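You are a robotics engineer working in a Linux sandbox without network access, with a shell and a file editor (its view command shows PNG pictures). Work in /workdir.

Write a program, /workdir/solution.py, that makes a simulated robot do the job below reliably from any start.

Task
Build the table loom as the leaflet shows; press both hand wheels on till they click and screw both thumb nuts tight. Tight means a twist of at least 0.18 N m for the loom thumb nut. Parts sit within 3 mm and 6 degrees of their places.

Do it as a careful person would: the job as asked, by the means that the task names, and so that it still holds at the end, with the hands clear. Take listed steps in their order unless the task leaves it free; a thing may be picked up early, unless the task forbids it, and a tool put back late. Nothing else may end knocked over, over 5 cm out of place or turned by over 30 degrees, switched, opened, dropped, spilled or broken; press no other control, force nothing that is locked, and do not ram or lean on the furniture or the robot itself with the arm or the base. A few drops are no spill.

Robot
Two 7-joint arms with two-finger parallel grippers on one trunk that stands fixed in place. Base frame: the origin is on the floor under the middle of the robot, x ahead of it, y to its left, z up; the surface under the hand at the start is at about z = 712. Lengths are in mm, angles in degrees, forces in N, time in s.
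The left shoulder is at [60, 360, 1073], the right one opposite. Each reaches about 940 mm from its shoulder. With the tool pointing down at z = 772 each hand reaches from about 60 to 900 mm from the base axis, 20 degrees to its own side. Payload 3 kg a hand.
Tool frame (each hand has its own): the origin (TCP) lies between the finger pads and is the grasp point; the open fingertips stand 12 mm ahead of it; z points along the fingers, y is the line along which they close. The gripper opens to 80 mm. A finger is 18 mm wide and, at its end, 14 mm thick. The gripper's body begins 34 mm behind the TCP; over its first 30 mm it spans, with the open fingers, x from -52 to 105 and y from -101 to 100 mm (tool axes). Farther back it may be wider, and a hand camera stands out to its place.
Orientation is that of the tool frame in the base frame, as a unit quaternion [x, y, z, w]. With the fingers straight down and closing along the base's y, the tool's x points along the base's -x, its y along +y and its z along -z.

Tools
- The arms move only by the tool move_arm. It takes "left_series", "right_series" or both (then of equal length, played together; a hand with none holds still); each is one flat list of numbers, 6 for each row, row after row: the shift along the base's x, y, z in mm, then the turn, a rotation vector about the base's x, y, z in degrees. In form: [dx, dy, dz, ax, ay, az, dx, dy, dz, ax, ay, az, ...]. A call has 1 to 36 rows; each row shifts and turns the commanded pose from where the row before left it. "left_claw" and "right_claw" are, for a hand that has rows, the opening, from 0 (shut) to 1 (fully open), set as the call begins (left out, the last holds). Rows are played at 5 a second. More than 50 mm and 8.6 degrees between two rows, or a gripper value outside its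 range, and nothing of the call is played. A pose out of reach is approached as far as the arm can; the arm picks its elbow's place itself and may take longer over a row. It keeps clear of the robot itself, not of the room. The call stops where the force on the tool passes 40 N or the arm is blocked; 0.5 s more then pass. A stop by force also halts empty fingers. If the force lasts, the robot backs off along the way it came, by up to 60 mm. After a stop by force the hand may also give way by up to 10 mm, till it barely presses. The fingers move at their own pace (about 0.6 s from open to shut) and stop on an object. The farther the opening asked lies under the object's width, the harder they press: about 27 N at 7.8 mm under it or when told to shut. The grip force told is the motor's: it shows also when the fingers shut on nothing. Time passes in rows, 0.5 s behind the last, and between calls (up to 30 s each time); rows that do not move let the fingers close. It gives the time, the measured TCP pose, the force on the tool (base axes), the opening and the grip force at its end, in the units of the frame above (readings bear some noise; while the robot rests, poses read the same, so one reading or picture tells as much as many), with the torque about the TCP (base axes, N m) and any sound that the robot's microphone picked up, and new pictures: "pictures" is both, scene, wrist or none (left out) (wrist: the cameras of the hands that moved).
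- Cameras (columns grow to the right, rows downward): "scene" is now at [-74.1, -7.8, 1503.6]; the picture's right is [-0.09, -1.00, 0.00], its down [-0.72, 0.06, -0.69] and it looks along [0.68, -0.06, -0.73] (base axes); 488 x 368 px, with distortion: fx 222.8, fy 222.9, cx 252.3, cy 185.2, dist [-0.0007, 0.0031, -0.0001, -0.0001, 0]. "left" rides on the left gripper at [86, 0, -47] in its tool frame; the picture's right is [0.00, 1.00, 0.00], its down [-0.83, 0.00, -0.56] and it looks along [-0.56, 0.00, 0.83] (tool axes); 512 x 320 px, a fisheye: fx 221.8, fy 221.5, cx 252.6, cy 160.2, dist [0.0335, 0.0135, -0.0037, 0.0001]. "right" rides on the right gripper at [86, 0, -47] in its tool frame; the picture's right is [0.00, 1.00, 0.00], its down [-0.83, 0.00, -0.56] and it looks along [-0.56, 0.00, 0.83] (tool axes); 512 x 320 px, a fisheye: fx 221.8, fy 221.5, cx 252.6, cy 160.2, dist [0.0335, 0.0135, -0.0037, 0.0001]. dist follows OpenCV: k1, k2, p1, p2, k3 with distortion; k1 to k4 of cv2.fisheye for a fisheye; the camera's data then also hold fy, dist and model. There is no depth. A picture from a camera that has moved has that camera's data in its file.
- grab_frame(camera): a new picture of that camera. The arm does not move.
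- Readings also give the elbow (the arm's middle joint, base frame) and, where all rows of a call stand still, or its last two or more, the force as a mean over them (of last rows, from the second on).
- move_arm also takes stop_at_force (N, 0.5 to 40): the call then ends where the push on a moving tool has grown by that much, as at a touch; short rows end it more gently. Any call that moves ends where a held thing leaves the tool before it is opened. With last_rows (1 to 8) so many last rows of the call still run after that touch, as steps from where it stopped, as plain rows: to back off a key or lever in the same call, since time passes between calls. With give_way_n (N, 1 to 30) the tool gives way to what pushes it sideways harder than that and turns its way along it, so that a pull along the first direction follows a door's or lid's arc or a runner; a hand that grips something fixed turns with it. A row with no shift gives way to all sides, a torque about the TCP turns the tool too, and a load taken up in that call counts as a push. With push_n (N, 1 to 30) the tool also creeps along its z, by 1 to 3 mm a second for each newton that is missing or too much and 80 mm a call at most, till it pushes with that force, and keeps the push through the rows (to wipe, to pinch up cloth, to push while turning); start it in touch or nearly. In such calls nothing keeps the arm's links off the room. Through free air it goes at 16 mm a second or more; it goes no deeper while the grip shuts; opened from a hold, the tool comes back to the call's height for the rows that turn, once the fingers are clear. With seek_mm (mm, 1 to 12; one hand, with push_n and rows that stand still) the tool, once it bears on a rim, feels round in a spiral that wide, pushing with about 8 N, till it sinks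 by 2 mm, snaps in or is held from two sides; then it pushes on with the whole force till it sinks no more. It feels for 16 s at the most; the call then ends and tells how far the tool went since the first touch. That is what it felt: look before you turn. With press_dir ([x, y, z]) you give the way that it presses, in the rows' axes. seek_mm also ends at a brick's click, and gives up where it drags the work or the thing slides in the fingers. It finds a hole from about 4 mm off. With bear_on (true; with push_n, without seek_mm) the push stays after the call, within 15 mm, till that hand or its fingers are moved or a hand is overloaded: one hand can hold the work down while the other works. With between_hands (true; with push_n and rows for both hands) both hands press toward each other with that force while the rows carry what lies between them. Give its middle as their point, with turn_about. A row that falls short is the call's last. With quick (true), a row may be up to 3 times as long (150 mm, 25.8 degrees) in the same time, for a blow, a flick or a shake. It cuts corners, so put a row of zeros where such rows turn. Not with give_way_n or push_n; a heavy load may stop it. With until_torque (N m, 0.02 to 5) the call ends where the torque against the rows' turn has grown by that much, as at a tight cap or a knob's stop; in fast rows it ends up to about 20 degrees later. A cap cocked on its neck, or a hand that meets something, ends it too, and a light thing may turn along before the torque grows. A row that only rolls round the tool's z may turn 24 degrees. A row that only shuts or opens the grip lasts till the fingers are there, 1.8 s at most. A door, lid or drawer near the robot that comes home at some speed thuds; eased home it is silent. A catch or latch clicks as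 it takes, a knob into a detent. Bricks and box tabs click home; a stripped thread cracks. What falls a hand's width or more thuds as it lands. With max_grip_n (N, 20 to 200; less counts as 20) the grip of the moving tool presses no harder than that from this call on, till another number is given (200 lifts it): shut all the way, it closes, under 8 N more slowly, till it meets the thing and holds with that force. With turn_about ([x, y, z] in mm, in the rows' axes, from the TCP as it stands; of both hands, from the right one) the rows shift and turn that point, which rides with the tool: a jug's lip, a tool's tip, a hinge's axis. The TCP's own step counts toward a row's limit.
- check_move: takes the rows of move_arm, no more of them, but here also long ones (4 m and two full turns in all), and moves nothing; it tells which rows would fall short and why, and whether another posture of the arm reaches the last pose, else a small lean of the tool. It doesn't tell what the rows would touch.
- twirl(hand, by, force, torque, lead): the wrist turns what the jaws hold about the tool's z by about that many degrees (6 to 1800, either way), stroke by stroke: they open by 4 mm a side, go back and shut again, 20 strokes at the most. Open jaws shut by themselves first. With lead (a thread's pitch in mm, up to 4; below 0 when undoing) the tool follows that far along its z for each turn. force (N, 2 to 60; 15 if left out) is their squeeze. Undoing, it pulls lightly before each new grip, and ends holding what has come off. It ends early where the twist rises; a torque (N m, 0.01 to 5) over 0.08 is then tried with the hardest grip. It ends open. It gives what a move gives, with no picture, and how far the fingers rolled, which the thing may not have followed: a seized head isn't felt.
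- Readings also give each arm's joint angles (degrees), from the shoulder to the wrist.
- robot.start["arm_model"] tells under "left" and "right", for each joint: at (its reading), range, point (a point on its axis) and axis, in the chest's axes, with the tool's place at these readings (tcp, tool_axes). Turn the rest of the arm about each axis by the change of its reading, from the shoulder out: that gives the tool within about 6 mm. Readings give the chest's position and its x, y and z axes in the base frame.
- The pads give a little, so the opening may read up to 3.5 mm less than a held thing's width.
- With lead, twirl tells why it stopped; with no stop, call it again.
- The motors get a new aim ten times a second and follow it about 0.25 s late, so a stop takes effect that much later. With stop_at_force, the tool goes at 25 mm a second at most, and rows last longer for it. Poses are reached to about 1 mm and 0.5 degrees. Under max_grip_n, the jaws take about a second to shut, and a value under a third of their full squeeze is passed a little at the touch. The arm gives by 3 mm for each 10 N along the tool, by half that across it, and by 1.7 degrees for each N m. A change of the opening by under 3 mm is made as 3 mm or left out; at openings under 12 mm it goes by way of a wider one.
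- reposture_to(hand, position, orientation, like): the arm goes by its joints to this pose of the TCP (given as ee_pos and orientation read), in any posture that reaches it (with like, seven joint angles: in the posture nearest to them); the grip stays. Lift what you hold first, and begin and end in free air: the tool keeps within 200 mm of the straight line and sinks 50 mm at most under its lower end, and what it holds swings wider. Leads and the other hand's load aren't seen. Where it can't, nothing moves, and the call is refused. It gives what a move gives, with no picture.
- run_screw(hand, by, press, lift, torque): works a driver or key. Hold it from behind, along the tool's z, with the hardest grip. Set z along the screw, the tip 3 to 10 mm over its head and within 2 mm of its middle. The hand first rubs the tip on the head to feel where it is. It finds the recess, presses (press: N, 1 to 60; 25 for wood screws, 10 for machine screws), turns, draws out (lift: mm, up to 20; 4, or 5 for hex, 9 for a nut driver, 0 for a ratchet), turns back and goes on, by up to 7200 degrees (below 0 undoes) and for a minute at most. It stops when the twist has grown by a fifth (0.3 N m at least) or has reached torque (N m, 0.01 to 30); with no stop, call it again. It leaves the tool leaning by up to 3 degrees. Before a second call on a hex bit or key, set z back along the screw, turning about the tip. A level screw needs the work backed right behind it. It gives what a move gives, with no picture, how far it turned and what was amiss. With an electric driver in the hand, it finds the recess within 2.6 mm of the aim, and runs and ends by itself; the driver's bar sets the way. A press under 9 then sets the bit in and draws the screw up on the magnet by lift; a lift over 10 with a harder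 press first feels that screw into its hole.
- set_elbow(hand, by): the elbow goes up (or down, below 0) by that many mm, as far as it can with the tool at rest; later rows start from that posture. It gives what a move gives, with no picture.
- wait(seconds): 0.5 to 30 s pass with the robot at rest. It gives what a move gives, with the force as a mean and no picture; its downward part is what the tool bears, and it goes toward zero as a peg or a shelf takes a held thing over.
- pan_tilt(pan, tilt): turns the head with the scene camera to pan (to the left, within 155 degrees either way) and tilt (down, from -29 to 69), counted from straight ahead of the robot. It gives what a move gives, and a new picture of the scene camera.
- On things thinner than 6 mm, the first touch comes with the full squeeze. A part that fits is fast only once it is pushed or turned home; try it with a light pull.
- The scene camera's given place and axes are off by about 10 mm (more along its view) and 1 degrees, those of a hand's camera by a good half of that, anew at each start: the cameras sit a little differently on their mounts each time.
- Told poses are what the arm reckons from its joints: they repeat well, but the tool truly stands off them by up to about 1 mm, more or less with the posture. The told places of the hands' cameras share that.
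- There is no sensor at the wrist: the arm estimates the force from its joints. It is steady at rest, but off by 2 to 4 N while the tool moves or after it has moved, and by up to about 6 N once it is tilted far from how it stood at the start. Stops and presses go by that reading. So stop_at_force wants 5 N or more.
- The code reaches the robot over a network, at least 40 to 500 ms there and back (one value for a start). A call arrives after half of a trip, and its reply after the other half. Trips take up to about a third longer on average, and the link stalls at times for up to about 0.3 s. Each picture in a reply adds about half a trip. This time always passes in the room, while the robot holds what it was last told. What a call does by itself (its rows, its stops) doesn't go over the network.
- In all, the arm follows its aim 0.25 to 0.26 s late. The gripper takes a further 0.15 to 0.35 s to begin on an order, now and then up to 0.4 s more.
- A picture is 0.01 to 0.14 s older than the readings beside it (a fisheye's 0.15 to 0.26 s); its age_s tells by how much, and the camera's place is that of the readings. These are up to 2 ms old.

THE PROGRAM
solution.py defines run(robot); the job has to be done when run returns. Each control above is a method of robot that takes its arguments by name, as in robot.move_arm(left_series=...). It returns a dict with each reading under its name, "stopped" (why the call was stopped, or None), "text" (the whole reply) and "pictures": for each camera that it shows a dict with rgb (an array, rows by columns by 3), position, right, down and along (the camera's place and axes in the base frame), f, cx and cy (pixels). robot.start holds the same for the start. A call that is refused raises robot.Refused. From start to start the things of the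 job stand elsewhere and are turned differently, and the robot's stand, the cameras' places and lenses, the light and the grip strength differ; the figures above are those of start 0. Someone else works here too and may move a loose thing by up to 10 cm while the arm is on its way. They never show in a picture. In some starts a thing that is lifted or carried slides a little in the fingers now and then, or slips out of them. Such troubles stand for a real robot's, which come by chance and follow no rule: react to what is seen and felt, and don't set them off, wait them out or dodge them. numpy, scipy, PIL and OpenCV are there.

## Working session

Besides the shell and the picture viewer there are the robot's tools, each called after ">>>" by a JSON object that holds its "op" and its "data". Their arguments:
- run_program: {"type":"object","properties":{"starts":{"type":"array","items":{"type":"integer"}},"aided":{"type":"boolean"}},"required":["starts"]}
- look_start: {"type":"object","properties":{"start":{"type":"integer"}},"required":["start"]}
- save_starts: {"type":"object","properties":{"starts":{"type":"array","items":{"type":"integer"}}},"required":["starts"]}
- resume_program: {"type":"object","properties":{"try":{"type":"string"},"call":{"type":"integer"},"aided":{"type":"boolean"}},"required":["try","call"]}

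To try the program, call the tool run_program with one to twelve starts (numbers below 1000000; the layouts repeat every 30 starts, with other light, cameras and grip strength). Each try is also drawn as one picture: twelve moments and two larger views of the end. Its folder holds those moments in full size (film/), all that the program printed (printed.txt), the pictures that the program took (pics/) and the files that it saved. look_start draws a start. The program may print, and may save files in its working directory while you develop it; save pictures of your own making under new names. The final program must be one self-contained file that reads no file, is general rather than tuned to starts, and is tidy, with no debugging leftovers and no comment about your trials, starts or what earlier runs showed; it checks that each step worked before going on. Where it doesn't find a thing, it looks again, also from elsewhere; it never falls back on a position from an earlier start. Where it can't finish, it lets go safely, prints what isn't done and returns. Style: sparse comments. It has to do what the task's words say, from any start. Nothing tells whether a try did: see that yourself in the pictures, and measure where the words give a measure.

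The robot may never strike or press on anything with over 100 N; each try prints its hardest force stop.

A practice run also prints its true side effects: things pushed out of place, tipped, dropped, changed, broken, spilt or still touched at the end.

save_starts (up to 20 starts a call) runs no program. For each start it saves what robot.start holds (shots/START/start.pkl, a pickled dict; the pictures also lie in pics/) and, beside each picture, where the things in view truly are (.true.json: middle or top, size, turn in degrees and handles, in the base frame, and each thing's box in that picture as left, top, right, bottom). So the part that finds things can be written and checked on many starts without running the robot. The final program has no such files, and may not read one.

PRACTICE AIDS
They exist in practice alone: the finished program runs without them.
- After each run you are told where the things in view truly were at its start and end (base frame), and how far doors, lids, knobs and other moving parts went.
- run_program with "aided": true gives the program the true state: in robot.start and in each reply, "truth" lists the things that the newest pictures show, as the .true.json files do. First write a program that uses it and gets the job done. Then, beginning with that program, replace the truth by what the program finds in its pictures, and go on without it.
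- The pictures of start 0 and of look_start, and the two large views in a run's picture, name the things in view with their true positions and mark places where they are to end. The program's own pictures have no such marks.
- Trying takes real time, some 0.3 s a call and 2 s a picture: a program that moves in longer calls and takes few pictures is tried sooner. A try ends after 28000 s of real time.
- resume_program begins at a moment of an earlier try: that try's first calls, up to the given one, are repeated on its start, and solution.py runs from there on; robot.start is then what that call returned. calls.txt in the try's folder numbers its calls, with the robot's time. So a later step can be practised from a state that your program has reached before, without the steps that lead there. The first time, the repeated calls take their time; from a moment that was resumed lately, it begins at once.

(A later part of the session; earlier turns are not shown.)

```bash
cd /workdir && cat src/f_find.py
```

```text
# ---------------------------------------------------------------- finding loose things

# How each kind of small thing may lie: its own direction that points up, and the yaws that tell it apart.
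HALF, FULL = range(0, 180, 20), range(0, 360, 20)
RESTS = {
    "key": [(Z, HALF), (X, FULL), (Y, FULL), (unit(X + Z), FULL), (-Z, HALF)],
    "nut": [(Z, [0]), (-Z, [0]), (unit(X + 1.7 * Z), range(0, 360, 45)), (X, HALF)],
    "shuttle": [(Z, HALF), (unit(Y + 2.5 * Z), FULL), (Y, FULL), (-Z, HALF)],
    "wheel": [(Z, FULL), (X, [0]), (-X, [0])],
}
# The colours that give each kind away, how high they lie and how wide their patch is.
SIGNS = {"key": (("dark",), 14, 7), "nut": (("brass", "yellow"), 9, 7), "shuttle": (("purple",), 16, 4),
         "wheel": (("red",), 15, 9)}
ATTITUDES = Rotation.from_quat(np.random.default_rng(0).standard_normal((250, 4))).as_rotvec(degrees=True)
ROLLS = {"beam": 2, "rod": 2, "wheel": 2, "bar": 180, "blue heddle": 180, "yellow heddle": 180}


def upright(up):
    return turn(X, 180) if up @ Z < -0.999 else swing(up, Z)


def ground(points):
    """The height of the table, the mat or the base under points in the kit's frame."""
    x, y = points[..., 0], np.abs(points[..., 1])
    on_mat = (x > MAT_X[0]) & (x < MAT_X[1]) & (y < MAT_Y[1])
    return np.where((np.abs(x) < 75) & (y < 125), 0, np.where(on_mat, MAT_Z, TABLE_Z))


def votes(views, points, colours, things):
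    """For each point of a lattice the share of the views that show one of the colours there."""
    yes, total = 0, 0.3
    for view in views:
        pixels, seen = view.sees(points, things)
        weight = seen * (250 / norm(points - view.eye)) ** 2
        yes, total = yes + weight * sample(view.mask(*colours), pixels), total + weight
    return (yes / total).astype(np.float32)


def spots(kind, views, kit, things):
    """Where things of this kind may lie, the likeliest place first."""
    colours, height, size = SIGNS[kind]
    cell = 2.5
    points = lattice(np.arange(-232, 230, cell), np.arange(-520, 520, cell), 0)
    points[..., 2] = cv2.blur(ground(points), (7, 7)) + height
    points = apply(kit, points)
    share = votes(views, points, colours, things) ** 2
    blob = cv2.GaussianBlur(share, (0, 0), size / cell) - 0.7 * cv2.GaussianBlur(share, (0, 0), 3 * size / cell)
    peaks = np.argwhere((blob == cv2.dilate(blob, np.ones((15, 15)))) & (blob > 0.04))
    return sorted(((blob[i, j], points[i, j]) for i, j in peaks), key=lambda p: -p[0])


def track(views, thing, others, spread, tries=400, frame=None):
    """The thing as the views show it near its present pose, and a mark for the match (about 0 to 2)."""
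    fit = Fit(views, [thing], others, shift(thing.middle) if frame is None else frame, spread, tries)
    thing, mark = thing.at(fit.move @ thing.pose), fit.support + fit.score
    for view in views if thing.kind == "shuttle" else []:
        face = np.sign(thing.pose[:3, 2] @ (view.eye - thing.middle))
        yarn = sample(view.mask("purple"), view.project(apply(thing.pose, 8 * face * Z))[None, None]).item()
        mark += (0.4 * face * yarn - 0.3) / len(views)
    return thing, mark


def settled(thing, kit):
    """The thing laid flat on the ground, if it nearly lies so."""
    ups = [s * up for up, _ in RESTS[thing.kind] if np.abs(up).max() == 1 for s in (1, -1)]
    up = thing.pose[:3, :3] @ min(ups, key=lambda up: angle(up, thing.pose[2, :3]))
    pose = shift(thing.middle) @ swing(up, Z) @ shift(-thing.middle) @ thing.pose
    corners = apply(inv(kit) @ pose, thing.shape.corners)
    lifts = np.unique(ground(corners)) - corners[:, 2].min()
    lift = lifts[np.abs(lifts).argmin()]
    return thing.at(shift(lift * Z) @ pose) if angle(up, Z) < 12 and abs(lift) < 4 else None


def wrong_face(view, thing):
    """What a pose loses of its mark where a wheel's hole or a nut's hub is seen on the wrong face."""
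    eye = unit(apply(inv(thing.pose), view.eye))

    def reds(axis, level, radii):
        rings = apply(thing.pose, np.array([lathe(axis, (level, r)) for r in radii]))
        return np.log(sample(view.image, view.project(rings))[..., 0] + 5)

    if thing.kind == "wheel" and abs(eye[0]) > 0.3:
        hub, rim = np.median(reds(0, 8 * np.sign(eye[0]), (2, 12)), 1)
        return 0.5 * ((hub < rim - 0.27) != (eye[0] > 0))
    if thing.kind == "nut" and eye[2] > 0.4:
        return 0.25 * (np.ptp(reds(2, 6.5, np.arange(5.5, 10)), axis=0).mean() > 0.16)
    return 0


def misfit(thing, views, kit, resting=False):
    """What a pose loses of its mark for reaching into the ground, hovering instead of resting or showing a wrong face."""
    corners = apply(inv(kit) @ thing.pose, thing.shape.corners)
    depth = (np.min([ground(corners + 3 * way) for way in (X, -X, Y, -Y)], 0) - corners[:, 2]).max()
    return 0.15 * np.clip((abs(depth) if resting else depth) - 1.2, 0, 3) + sum(wrong_face(view, thing) for view in views)


def alike(a, b):
    """Whether two poses of a thing fill much the same space."""
    p, q = (apply(t.pose, t.shape.corners) for t in (a, b))
    reversed_wheel = a.kind == "wheel" and a.pose[:3, 0] @ b.pose[:3, 0] < 0
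    return norm(p[:, None] - q).min(1).max() < 0.25 * a.shape.radius and not reversed_wheel


def identify(kind, spot, views, kit, others):
    """Marks and likely poses for a thing of this kind near a spot, the best first."""
    shape, floor = SHAPES[kind], apply(kit, Z * ground(apply(inv(kit), spot)))[2]
    floor, guesses, found = floor if spot[2] < floor + 25 else spot[2] - 7, [], []
    for up, yaws in RESTS[kind]:
        row = []
        for yaw in yaws:
            pose = turn(Z, yaw) @ upright(up) @ shift(-shape.point.mean(0))
            thing = Thing(kind, shift(*spot[:2], floor - apply(pose, shape.corners)[:, 2].min()) @ pose)
            fit = Fit(views, [thing], others, shift(thing.middle), (3, 3, 2, 3, 3, 6), 300, ())
            row.append((fit.score, thing.at(fit.move @ thing.pose)))
        guesses += sorted(row, key=lambda g: -g[0])[:3]
    for _, thing in sorted(guesses, key=lambda g: -g[0])[:9]:
        thing, mark = track(views, thing, others, (1.5, 1.5, 1.5, 6, 6, 5))
        found.append((mark - 0.15 - misfit(thing, views, kit), thing))
        if thing := settled(thing, kit):
            thing, mark = track(views, thing, others, (1, 1, 0.6, 0.1, 0.1, 3))
            found.append((mark - misfit(thing, views, kit, True), thing))
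    return sorted(found, key=lambda f: -f[0])


def tumbled(kind, spot, views, kit, others):
    """Marks and poses for a small thing that lies anyhow at a spot."""
    found = [(0, Thing(kind, shift(spot) @ turn(v) @ shift(-SHAPES[kind].point.mean(0)))) for v in ATTITUDES]
    for keep, spread, rounds in ((len(found), (2.5, 2.5, 2.5, 10, 10, 10), ()), (30, (1.5, 1.5, 1.5, 7, 7, 7), ()),
                                 (8, (1.5, 1.5, 1.5, 4, 4, 4), ())):
        fits = [(Fit(views, [t], others, shift(t.middle), spread, 300, rounds), t) for _, t in found[:keep]]
        found = sorted(((fit.score, t.at(fit.move @ t.pose)) for fit, t in fits), key=lambda f: -f[0])
    found = [track(views, thing, others, (1, 1, 1, 3, 3, 3)) for _, thing in found]
    return [(mark - 0.15 - misfit(thing, views, kit), thing) for thing, mark in found]


class Looks:
    """How often each kind of thing shows each colour in some views; it tells where a lost thing has turned up."""

    KINDS = ["table", "mat", "base", "bystander", "holder", "finger", *SHAPES]
    LOW, BIN, BINS = np.array([-1.4, -2.0, 2.0]), np.array([0.025, 0.03, 0.25]), np.array([96, 100, 16])

    def __init__(self, views, scene):
        self.scene, counts = scene, np.zeros((len(self.KINDS), *self.BINS), np.float32)
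        for view in views:
            kinds, square = self.expected(view), np.ones((3, 3))
            plain = cv2.erode(kinds, square) == cv2.dilate(kinds, square)
            np.add.at(counts, (kinds[plain], *self.bins(view)[:, plain]), 1)
        self.share = gaussian_filter(counts, (0, 1, 1, 1.2)) / (counts.sum((1, 2, 3), keepdims=True) + 1)

    def bins(self, view):
        bins = np.clip((tints(view.image) - view.cast - self.LOW) / self.BIN, 0, self.BINS - 1)
        return np.moveaxis(bins, 2, 0).astype(int)

    def expected(self, view):
        """For each pixel the kind of thing that should show there."""
        kit, rays, things = self.scene.kit, view.rays(), self.scene.standing() + view.fingers
        low, high = (view.eye + rays * (kit[2, 3] + z - view.eye[2]) / np.minimum(rays[..., 2:], -0.01) for z in (MAT_Z, 0))
        level = np.maximum(ground(apply(inv(kit), low)), ground(apply(inv(kit), high)))
        kinds = np.where(level == 0, 2, ground(apply(inv(kit), low)) == MAT_Z)
        for thing in self.scene.room[1:]:
            kinds[thing.hides(view.eye, low.reshape(-1, 3), 5).reshape(kinds.shape)] = 3
        owner = view.paint(things)[1]
        return np.where(owner < 0, kinds, np.array([self.KINDS.index(t.kind) for t in things])[owner]).astype(np.uint8)

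    def evidence(self, kind, views, points):
        """For a lattice of points in the kit's frame, how much the views speak for a further thing of this kind there."""
        total, count = -0.5, 1.0
        for view in views:
            bins, kinds = self.bins(view), self.expected(view)
            own, usual = (self.share[(k, *bins)] for k in (self.KINDS.index(kind), kinds))
            odds = np.clip(np.log((own + 3e-6) / (usual + 3e-5)), -4, np.where(kinds == 3, 0, 2.5))
            pixels, seen = view.sees(apply(self.scene.kit, points), self.scene.standing())
            total, count = total + seen * sample(odds, pixels), count + seen
        return np.where(points[..., 2] > ground(points), total / count, -2)

    def sightings(self, kind, views):
        """Rough poses for a thing of this kind that lies anywhere and anyhow, the likeliest first."""
        shape, dice, cell = SHAPES[kind], np.random.default_rng(0), 4.0
        grid = np.moveaxis(np.mgrid[-240:240:cell, -520:520:cell, TABLE_Z - 2:150:cell], 0, -1)
        field = self.evidence(kind, views, grid.reshape(-1, grid.shape[2], 3)).reshape(grid.shape[:3])
        body = dice.uniform(shape.corners.min(0), shape.corners.max(0), (2000, 3))
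        body = body[shape.contains(body)][:150]
        centre = body.mean(0)

        def merit(poses):
            points = (body - centre) @ Rotation.from_quat(poses[:, 3:]).as_matrix().transpose(0, 2, 1) + poses[:, None, :3]
            index = np.moveaxis(np.rint((points - grid[0, 0, 0]) / cell).astype(int), 2, 0)
            return field.ravel()[np.ravel_multi_index(index, field.shape, mode="clip")].mean(1)

        weight = np.exp(4 * gaussian_filter(field, 1)).ravel()
        places = grid.reshape(-1, 3)[dice.choice(weight.size, 30000, p=weight / weight.sum())]
        poses = np.c_[places, unit(dice.standard_normal((len(places), 4)))]
        for keep, rounds, stride in ((1500, 12, 1.0), (300, 40, 0.5), (100, 60, 0.2)):
            poses = poses[np.argsort(-merit(poses))[:keep]]
            score = merit(poses)
            for _ in range(rounds):
                trials = poses + stride * dice.normal(0, [2 + shape.radius / 16] * 3 + [0.075] * 4, poses.shape)
                new = merit(trials)
                poses[new > score], score = trials[new > score], np.maximum(new, score)
        found = []
        for pose in poses[np.argsort(-score)[:(score > 0).sum()]]:
            R = turn(Rotation.from_quat(pose[3:]).as_rotvec(degrees=True))
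            thing = Thing(kind, self.scene.kit @ shift(pose[:3]) @ R @ shift(-centre))
            if len(found) < 8 and not any(alike(thing, t) for t in found):
                found.append(thing)
        return found


def righted(thing):
    """The thing rolled so that its top is up, as far as it looks the same that way."""
    pace, middle = ROLLS.get(thing.kind, 360), shift(thing.shape.middle)
    return thing.at(max((thing.pose @ middle @ turn(X, a) @ inv(middle) for a in range(0, 360, pace)), key=lambda T: T[2, 2]))


def home_in(views, thing, others):
    """The mark and the pose of a large part whose place is only roughly known."""
    for spread in (8, 4, 1.5):
        thing, mark = track(views, thing, others, np.full(6, spread), 1500)
    return mark, thing


def bystanders(views, kit, things):
    """Blocks that stand for the leaflet, which leans back, and for books or the like beside the mat."""
    cell, found = 2.5, []
    floor = lattice(np.arange(-200, 400, cell), np.arange(-680, 680, cell), TABLE_Z + 4)
    off_mat = ground(floor) == TABLE_Z
    for colours, lean in ((("white", "cream", "dark"), 28), (("maroon", "red", "blue"), 0)):
        share = cv2.blur(votes(views, apply(kit, floor), colours, things), (3, 3))
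        patch = cv2.morphologyEx(((share > 0.45) & off_mat).astype(np.uint8), cv2.MORPH_CLOSE, np.ones((5, 5)))
        for outline in cv2.findContours(patch, cv2.RETR_EXTERNAL, cv2.CHAIN_APPROX_NONE)[0]:
            if cv2.contourArea(outline) * cell ** 2 < 5000:
                continue
            rim = floor[outline[:, 0, 1], outline[:, 0, 0]]
            away = heading(rim.mean(0) - np.clip(rim.mean(0), (MAT_X[0], MAT_Y[0], 0), (MAT_X[1], MAT_Y[1], 0)))
            lines = []
            for yaw in np.arange(away - 35, away + 35, 0.5):
                x = apply(turn(Z, -yaw), rim)[:, 0]
                lines += [((np.abs(x - d) < 2.5).sum(), yaw, d) for d in x.min() + np.arange(0, 50, 1.0)]
            _, yaw, distance = max(lines)
            frame = turn(Z, yaw) @ shift(distance + cell, 0, TABLE_Z)
            x, y, _ = apply(inv(frame), rim).T
            ends = y[np.abs(x) < 12].min() - 3, y[np.abs(x) < 12].max() + 3
            frame = kit @ frame @ turn(Y, lean)
            wall = lattice(np.arange(56, 300, 2.0), np.linspace(*ends, 20)[4:-4], 130)[..., ::-1]
            height = 330
            for view in [] if lean else views:
                pixels, seen = view.sees(apply(frame, wall), things)
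                clear = (seen & (sample(view.mask(*colours), pixels) < 0.3)).mean(1) > 0.8
                height = wall[clear, 0, 2].min(initial=height)
            found.append(Thing("bystander", frame, Shape([box((0 if lean else -10, 200), ends, (0, height))], 50)))
    return found
```

```bash
cd /workdir && cat src/g_plan.py
```

```text
# ---------------------------------------------------------------- planning

class Seat:
    """A part's place in the kit's frame; `entry` leads from there to where the part is still free."""

    def __init__(self, kind, pose, entry, turns=(np.eye(4), turn(Z, 180))):
        self.kind, self.pose, self.entry, self.turns = kind, pose, entry, turns
        self.part, self.done, self.fast, self.clicks, self.turned = None, False, False, 0, 0

    def __str__(self):
        x, y = self.pose[:2, 3].tolist()
        words = ["near" * (-70 < x < 0), "far" * (x > 0), "left" * (y > 20), "right" * (y < -20), self.kind]
        return " ".join(filter(None, words))


WHEEL_HOME, NUT_START, NUT_HOME = -81.5, 124.5, 118.5


def leaflet():
    across = turn(Z, 90)
    return ([Seat("side", shift(x, 0, 0) @ across, 17 * Z) for x in (-60, 60)]
            + [Seat("beam", shift(0, y, 30), 36 * Z, [np.eye(4)]) for y in (100, -100)]
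            + [Seat("key", shift(x, y, 51) @ across, 19 * Z) for y in (100, -100) for x in (60, -60)]
            + [Seat("wheel", shift(-83, y, 30), -17 * X, [turn(X, a) for a in range(-30, 31, 15)]) for y in (100, -100)]
            + [Seat("rod", shift(0, y, 42), 22 * Z) for y in (62, -62)]
            + [Seat("blue heddle", shift(0, 16, 20), 88 * Z), Seat("yellow heddle", shift(0, -16, 20), 88 * Z),
               Seat("bar", shift(0, 0, 107), 27 * Z)]
            + [Seat("nut", shift(x, 0, NUT_START), 11 * Z, [turn(Z, a) for a in range(0, 360, 90)]) for x in (60, -60)]
            + [Seat("shuttle", shift(0, 0, 115), 12 * Z)])


def grasps(*families):
    """Tool poses in a part's frame, the widths gripped and their costs."""
    rows = [(frame @ tool((0, 0, 0), yaw, lean) @ shift(x, 0, -back), width,
             cost + (back - backs[0]) ** 2 / 40 + abs(x) / 5)
            for frame, width, leans, backs, asides, cost in families
            for yaw, lean, back, x in itertools.product((0, 180), leans, backs, asides)]
    return [np.array(column) for column in zip(*rows)]


SLIGHT, ROUND, FINE = range(-30, 31, 10), range(-180, 180, 15), range(-178, 180, 4)
SELDOM = 3.0
GRASPS = {
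    "side": grasps((shift(0, 0, 92), 12, SLIGHT, [0, 3], [0], 0),
                   (shift(0, 0, 78) @ turn(Z, 90), 68, range(-65, 66, 5), [8, 12, 16], [0], SELDOM)),
    "beam": grasps(*[(shift(x, 0, 0), 25, SLIGHT, [3, 6], [0], abs(x) / 20) for x in (0, -25, 25)]),
    "rod": grasps(*[(shift(x, 0, 0) @ turn(X, roll), 15.5, SLIGHT, [6, 7.5, 9], [0], abs(roll) / 15 + abs(x) / 20)
                    for roll in (0, -5, 5, -9, 9) for x in (0, -25, 25)]),
    "blue heddle": grasps((shift(0, 0, 76), 9.4, SLIGHT[1:-1], [0], [0], 0)),
    "key": grasps((shift(0, 0, 5), 18.4, ROUND, [2, 5, 8], [0], 0),
                  (shift(0, 0, 6) @ turn(Z, 90), 26, ROUND, [2, 5, 8, 11], [0], 0.3),
                  (turn(X, 90), 26, ROUND, [3, 6, 9], [0], 0.8),
                  (shift(0, 0, 5), 18.4, FINE, [6, 9], [-4, 0, 4], SELDOM),
                  (shift(0, 0, 5) @ turn(Z, 90), 26, FINE, [6, 9], [-4, 0, 4], SELDOM)),
    "wheel": grasps((np.eye(4), 39, ROUND, [2, 5], [0], 0), (np.eye(4), 39, ROUND, [8], [0], 2),
                    (np.eye(4), 39, FINE, [8], [-4, 4], SELDOM)),
    "bar": grasps(*[(shift(x, 0, 0), 52, SLIGHT, [3, 6, 9], [0], abs(x) / 15) for x in (0, -25, 25)]),
    "nut": grasps(*[(shift(0, 0, 2) @ turn(Z, yaw), 24, leans, backs, asides, 0) for yaw in range(0, 180, 20)
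                    for leans, backs, asides in ((ROUND, [5, 8, 11], [0]),
                                                 ([-150, *ROUND[10:15], 150], [8, 11], [-4, 4]))]),
    "shuttle": grasps(*[(shift(x, 0, 0) @ turn(X, roll), width, leans, backs, [0], abs(x) / 12) for x in (0, -12, 12)
                        for roll, width, leans, backs in ((0, 22, ROUND[8:17], [6, 9, 12]), (90, 16.5, ROUND, [4, 8]),
                                                          (180, 22, ROUND[9:16], [6, 9]))]),
}
GRASPS["yellow heddle"] = GRASPS["blue heddle"]
# By how much the closing fingers may roll and turn a thing on the ground.
SKEWS = {"key": ([0, -10, 10], [0, -12, 12, -18, 18, -24, 24]), "nut": ([0, -8, 8, -15, 15], [0]),
         "shuttle": ([0, -10, 10, -20, 20], [0, -20, 20, -38, 38, -50, 50]),
         "beam": ([0, -12, 12], [0, -20, 20]), "rod": ([0], [0, -20, 20]), "bar": ([0, -10, 10], [0])}

HAND = Boxes.around(mirrored([box(9, (0, 14), (-6, 12)), box(10, (1, 18), (-12, -6)), box(10.5, (1, 22), (-18, -12)),
                              box(10.5, (1, 26), (-35, -18))], 1)
                    + [box(22, 103, (-48, -33)), box(28, 103, (-60, -48)), box(34, 104, (-110, -60)),
                       box((-54, -28), 17, (-80, -43)), box((70, 107), 17, (-80, -41)), box((30, 102), 17, (-125, -65)),
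                       box(52, 52, (-260, -110)), box(95, 95, (-400, -230))])
JAWS = np.array([Y] * 4 + [-Y] * 4 + [0 * Y] * 8) / 2


def clearance(boxes, poses, obstacles, openings=None, rise=0.0):
    """For each pose how far the boxes keep from the obstacles."""
    poses, gaps = np.array(poses), [np.zeros(0)]
    centres = boxes.centre + np.zeros((len(poses), 1, 1))
    if openings is not None:
        centres = centres + JAWS * np.reshape(openings, (-1, 1, 1))
    for k in range(0, len(poses), 60):
        R, p = poses[k:k + 60, :3, :3], poses[k:k + 60, None, :3, 3]
        group = Boxes((centres[k:k + 60] @ R.transpose(0, 2, 1) + p).reshape(-1, 3),
                      (R[:, None] @ boxes.axes).reshape(-1, 3, 3), np.tile(boxes.half, (len(R), 1)))
        gaps.append(group.gaps(obstacles, 16.0, rise).reshape(len(R), -1).min(1))
    return np.concatenate(gaps)


def leaning(poses):
    return np.degrees(np.arccos(np.clip(-poses[..., 2, 2], -1, 1)))


def squared(reach, hold):
    """The tool's pose in a thing's frame once the pads have turned and pushed the thing onto the hold's closing line."""
    T = shift(hold[:3, 3]) @ swing(reach[:3, 1], hold[:3, 1]) @ shift(-hold[:3, 3]) @ reach
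    return T @ shift(0, (hold - T)[:3, 3] @ hold[:3, 1], 0)


def ways_up(thing):
    """The thing's own directions that may point up at a stopover, the best first."""
    lying = max(np.vstack([np.eye(3), -np.eye(3)]), key=lambda up: up @ thing.pose[2, :3])
    return [Z] + ([] if lying[2] > 0 else [X, Y] if lying[2] < 0 else [lying])


class Move:
    """One pick and place: `reach` and `hold` are tool poses in the thing's frame before and after the fingers shut."""

    def __init__(self, cost, arm, reach, hold, width, opening, goal, seat=None, handover=None):
        self.cost, self.arm, self.reach, self.hold = cost, arm, reach, hold
        self.width, self.opening, self.goal, self.seat, self.handover = width, opening, goal, seat, handover


class Scene:
    """What is known to stand where, and what the arms can do among it."""

    def __init__(self, kit, arms):
        self.kit, self.arms, self.seats = kit, arms, leaflet()
        self.mat, self.base = Thing("mat", kit, MAT), Thing("base", kit, BASE)
        self.holders = [Thing("holder", kit, shape) for shape in HOLDERS]
        self.parts = [Thing(kind, kit @ pose) for kind, pose in NESTS]
        self.room = [Thing("table", kit, TABLE)]
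        self.failures, self.lost = [], []

    def move_kit(self, move):
        self.kit = move @ self.kit
        for thing in [self.mat, self.base] + self.standing():
            thing.pose = move @ thing.pose

    def standing(self, but=None):
        held = [arm.load for arm in self.arms]
        return self.holders + [t for t in self.parts if t is not but and t not in held]

    def screens(self, but=None):
        return [self.base] + self.standing(but) + self.room[1:]

    def obstacles(self, but=None, until=None):
        """Boxes around everything, with the loom built up to a seat if one is given."""
        coming = self.seats[:self.seats.index(until)] if until else []
        ghosts = [Thing(s.kind, self.kit @ s.pose) for s in coming if not s.part and s.kind != until.kind]
        return Boxes.join([t.boxes for t in [self.mat, self.room[0]] + self.screens(but) + ghosts])

    def strain(self, poses, openings, obstacles, least=0.5, shut=None, steepest=66):
        """For each arm and tool pose how awkward it is to come down to; infinite where it can't be had."""
        openings = np.broadcast_to(np.minimum(openings, 80), len(poses))
        cost = np.full((len(self.arms), len(poses)), np.inf)
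        i = np.nonzero(leaning(poses) < steepest)[0]
        gap = clearance(HAND, poses[i], obstacles, openings[i], RISE)
        i, gap = i[gap > least], gap[gap > least]
        if shut is not None:
            gap = np.minimum(gap, clearance(HAND, poses[i], obstacles, shut[i]) + 1)
            i, gap = i[gap > least], gap[gap > least]
        for k, arm in enumerate(self.arms if len(i) else []):
            q, margin = arm.chain.solve(poses[i])
            ease = (leaning(poses[i]) / 45) ** 2 + 3 / (gap + 1 - min(least, 0.5)) + 5 / (np.abs(margin) + 1) + np.maximum(-q[:, 5], 0) / 15
            for pose in [pose for who, pose in self.failures if who is arm]:
                apart = ((poses[i] - pose) ** 2 * (1, 1, 1, 1e-4)).sum((1, 2))
                ease += 3 * np.exp(-apart / 0.3)
            cost[k, i] = np.where(margin > 1.5, ease, np.inf)
        return cost

    def pickups(self, thing, until=None):
        """For each arm and grasp the least cost of taking the thing, with the reach and the opening for that."""
        holds, widths, costs = GRASPS[thing.kind]
        obstacles, plain = self.obstacles(thing, until), shift(-thing.middle) @ thing.pose @ holds
        across = unit(np.cross(plain[:, :3, 1], Z))
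        cost = np.full((len(self.arms), len(holds)), np.inf)
        reach, opening = np.zeros(cost.shape + (4, 4)), np.zeros(cost.shape)
        if clearance(thing.shape.boxes, [shift(0, 0, 25) @ thing.pose], obstacles, None, RISE)[0] < -4:
            return cost, reach, opening
        rolls, skews = SKEWS.get(thing.kind, ([0], [0]))
        turned = [shift(thing.middle + Z) @ turn(Z, skew / 2) @ shift(-thing.middle) @ thing.pose for skew in skews]
        room = clearance(thing.shape.boxes, turned, obstacles)
        least = 0.5 - 0.7 * min(thing.setbacks, 3)
        for roll, skew, play in itertools.product(rolls, np.compress(room > min(room[0], 0) - 3.5, skews), (16, 7)):
            poses = plain.copy()
            poses[:, :3] = Rotation.from_rotvec(np.radians(roll) * across).as_matrix() @ plain[:, :3]
            poses = shift(thing.middle) @ turn(Z, skew) @ poses
            slant = np.radians(np.hypot(roll, skew))
            breadth = (widths + 18 * np.sin(slant)) / np.cos(slant) + play
            extra = costs + abs(skew) / 18 + abs(roll) / 10 + (16 - play) / 12
            i = np.nonzero(extra + (leaning(poses) / 45) ** 2 < np.minimum(cost.min() + 2.2, cost.min(0) - 0.3))[0]
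            total = np.full(cost.shape, np.inf)
            total[:, i] = self.strain(poses[i], breadth[i], obstacles, least, widths[i]) + extra[i]
            k, g = np.nonzero(total < cost)
            cost[k, g], reach[k, g], opening[k, g] = total[k, g], inv(thing.pose) @ poses[g], breadth[g]
        return cost, reach, opening

    def free_places(self, thing):
        """Roomy places on the mat that the loom won't crowd, the handiest first."""
        places = lattice(np.arange(-170, 41, 15), np.arange(-325, 326, 15), MAT_Z).reshape(-1, 3)
        places = places[(places[:, 0] < -140) | (np.abs(places[:, 1]) > 220)]
        posts = Boxes.around([box(1, 1, (0, 40)) + p for p in places]).at(self.kit)
        room = posts.gaps(Boxes.join([t.boxes for t in self.screens(thing)]), 42.0)
        merit, chosen = room - np.abs(apply(self.kit, places)[:, 1] + 100) / 30 - places[:, 0] / 30, []
        for i in np.argsort(-merit):
            if all(norm(places[i] - p) > 120 for p in chosen):
                chosen.append(places[i])
        return chosen[:4]

    def stopovers(self, thing):
        """Batches of poses in the kit's frame that set the thing down, each with the rank of its way up."""
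        shape, screens = thing.shape, Boxes.join([t.boxes for t in self.screens(thing)])
        if thing.kind in TALL:
            poses = np.array([pose @ turn(Z, yaw) for kind, pose in NESTS if kind == thing.kind for yaw in (0, 180)])
            yield 0, poses[clearance(shape.boxes, self.kit @ poses, screens) > 0]
            return
        for place, (level, up) in itertools.product(self.free_places(thing), enumerate(ways_up(thing))):
            poses = [turn(Z, yaw) @ upright(up) for yaw in range(0, 360, 30)]
            poses = np.array([shift(place - Z * apply(T, shape.corners)[:, 2].min()) @ T for T in poses])
            yield level, poses[clearance(shape.boxes, self.kit @ poses, screens) > 8]

    def plan(self, thing, seats, aside=False):
        """The first move on the thing's cheapest way to one of the seats; with `aside`, on a way with a stopover."""
        holds, widths, costs = GRASPS[thing.kind]
        cost, reach, opening = self.pickups(thing)
        used = np.isfinite(cost).any(0) | (costs < SELDOM)
        holds, widths, costs = holds[used], widths[used], costs[used]
        cost, reach, opening = cost[:, used], reach[:, used], opening[:, used]
        obstacles, moves = self.obstacles(thing, seats[0]), []

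        def offer(goal, seat, rest):
            k, g = np.unravel_index((cost + rest).argmin(), cost.shape)
            if np.isfinite(cost[k, g] + rest[k, g]) and not (aside and seat):
                moves.append(Move(cost[k, g] + rest[k, g], self.arms[k], reach[k, g], holds[g], widths[g], opening[k, g],
                                  goal, seat))
            return rest

        onward = np.min([offer(s.pose @ T, s, self.strain(self.kit @ s.pose @ T @ holds, widths + RELEASE, obstacles))
                         for s in seats for T in s.turns], 0)
        detour = 1.5 + 2 * min(thing.handled, 2)
        for level, goals in self.stopovers(thing):
            if all(m.cost > cost.min() + (detour + 3.5) * (1 + level) for m in moves) and np.isfinite(cost.min()):
                for goal in goals:
                    there = self.strain(self.kit @ goal @ holds, widths + 14, obstacles)
                    rest = min((there + costs + onward).min(), 15 + 8 * level)
                    onward = np.minimum(onward, offer(goal, None, there + detour + rest))
        if thing.kind in RESTS and all(m.cost > cost.min() + 12 for m in moves) and np.isfinite(cost.min()):
            moves += self.handovers(thing, holds, widths, costs, cost, reach, opening)
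        return min(moves, key=lambda m: m.cost, default=None)

    def handovers(self, thing, holds, widths, costs, taking, reach, opening):
        """Moves that stand the thing upright by passing it from one hand to the other."""
        obstacles, middle = self.obstacles(thing), sum(arm.home[:3, 3] for arm in self.arms) / 2
        goals = [goal for level, batch in self.stopovers(thing) for goal in batch[::3] if not level]
        placing = np.array([self.strain(self.kit @ goal @ holds, widths + 14, obstacles) + costs for goal in goals])
        for k, arm in enumerate(self.arms if goals else []):
            onward = placing[:, 1 - k].min(0)
            for g in [g for g in np.argsort(taking[k])[:30] if np.isfinite(taking[k, g])]:
                giver = Boxes(HAND.centre + JAWS * widths[g], HAND.axes, HAND.half).at(holds[g])
                h = np.nonzero(np.isfinite(onward) & (holds[:, :3, 2] @ holds[g, :3, 2] < 0.5))[0]
                gap = np.min([clearance(HAND, holds[h] @ shift(0, 0, -back), giver, widths[h] + play)
                              for back, play in ((0, 0), (0, 12), (15, 12))], 0)
                h, gap = h[gap > 2], gap[gap > 2]
                # The hands point at each other from their own sides, and as far downward as they can.
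                across = arm.side * unit(holds[h, :3, 2] - holds[g, :3, 2])
                ahead = unit(np.cross(across, 0.1 * holds[g, :3, 0] - holds[h, :3, 2] - holds[g, :3, 2]))
                poses = np.tile(shift(middle - 90 * Z), (len(h), 1, 1))
                poses[:, :3, :3] = np.stack([ahead, across, np.cross(ahead, across)], 1)
                cost = (self.strain(poses @ holds[g], 40, obstacles, steepest=92)[k] + taking[k, g] + 5 / gap
                        + self.strain(poses @ holds[h], 40, obstacles, steepest=92)[1 - k] + onward[h])
                for n in [n for n in np.argsort(cost)[:1] if np.isfinite(cost[n])]:
                    yield Move(cost[n], arm, reach[k, g], holds[g], widths[g], opening[k, g],
                               goals[placing[:, 1 - k, h[n]].argmin()], None, (poses[n], holds[h[n]], widths[h[n]]))

    def resting_place(self, arm):
        """Where, in the kit's frame, an arm can put its load down as it holds it now."""
        thing, places = arm.load, [(99, inv(self.kit) @ arm.load.origin)]
        for level, goals in self.stopovers(thing) if thing.kind in LOOSE else []:
            cost = self.strain(self.kit @ goals @ arm.hold, arm.width + 14, self.obstacles())[self.arms.index(arm)]
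            places += zip(cost + 2 * level + len(places) / 20, goals)
        return min(places, key=lambda p: p[0])[1]

    def viewpoints(self, thing, taken, distances):
        """Arms and tool poses for a look at the thing from a new side, the best first."""
        choices = list(itertools.product(range(-180, 180, 30), (8, 30, 50), distances))
        poses = np.array([facing(thing.middle, *c) for c in choices])
        cost = self.strain(poses, 80.0, self.obstacles(), 12)
        probes = thing.middle + np.vstack([np.eye(3), -np.eye(3)[:2]]) * min(thing.shape.radius * 0.6, 12)
        screens = [t for t in self.screens(thing) if norm(t.middle - thing.middle) < t.shape.radius + 150]
        for j in np.nonzero(np.isfinite(cost).any(0))[0]:
            eye = apply(poses[j], EYE)
            hidden = np.any([t.hides(eye, probes, 0) for t in screens] + [np.zeros(5, bool)], 0).mean()
            new = min([angle(eye - thing.middle, view.eye - thing.middle) for view in taken] + [55])
            cost[:, j] += 5 * hidden - new / 16 + choices[j][2] / 70
            cost[:, j] += [norm(step(arm.aim, poses[j]) * (1, 1, 1, 3, 3, 3)) / 700 for arm in self.arms]
        order = np.dstack(np.unravel_index(np.argsort(cost, None), cost.shape))[0]
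        return [(self.arms[k], poses[j]) for k, j in order if np.isfinite(cost[k, j])]

    def press_postures(self, wheel):
        """Ways for one hand to hold the far side by its post while the other's fingertips touch the wheel."""
        obstacles = self.obstacles(self.seats[1].part)
        holds = np.array([self.kit @ tool((60, 0, 93), yaw, lean) for yaw in (90, -90) for lean in range(-30, 31, 10)])
        face, presses = apply(inv(self.kit), wheel.middle) - 8 * X, []
        for roll, lean, yaw in itertools.product(range(-45, 46, 15), (15, 30, 45), range(-180, 180, 15)):
            T = turn(X, roll) @ turn(Y, -lean) @ tool((0, 0, 0), yaw)
            tips = apply(T, box(9, 14, (12,)))
            weight = np.exp(2 * (tips[:, 0] - tips[:, 0].max()))
            presses.append(self.kit @ shift(face - (tips[:, 0].max(), *(weight @ tips / weight.sum())[1:])) @ T)
        presses = np.array(presses)
        hold_cost = self.strain(holds, 30.0, obstacles)
        press_cost = self.strain(shift(-6 * self.kit[:3, 0]) @ presses, 0.0, obstacles, 4.5) - (leaning(presses) / 55) ** 2
        ways = []
        for h, p in ((0, 1), (1, 0)):
            i, j = np.nonzero(np.isfinite(hold_cost[h]))[0], np.nonzero(np.isfinite(press_cost[p]))[0]
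            if len(i) and len(j):
                a, b = self.arms[h].chain.balls(holds[i]), self.arms[p].chain.balls(presses[j])
                for m, own in zip(i, a):
                    apart = (norm(own[:, None, :3] - b[:, None, :, :3]) - own[:, None, 3] - b[:, None, :, 3]).min((1, 2))
                    cost = hold_cost[h, m] + press_cost[p, j] + np.maximum(70 - apart, 0) ** 2 / 800
                    ways += [(cost[n], self.arms[h], holds[m], self.arms[p], presses[j[n]]) for n in np.argsort(cost)[:2]]
        return [way[1:] for way in sorted(ways, key=lambda w: w[0])]


RELEASE, RISE = 7.0, 160.0
LOOSE = ("key", "nut", "shuttle")
HEDDLES = ("blue heddle", "yellow heddle")
TALL = ("side",) + HEDDLES
```

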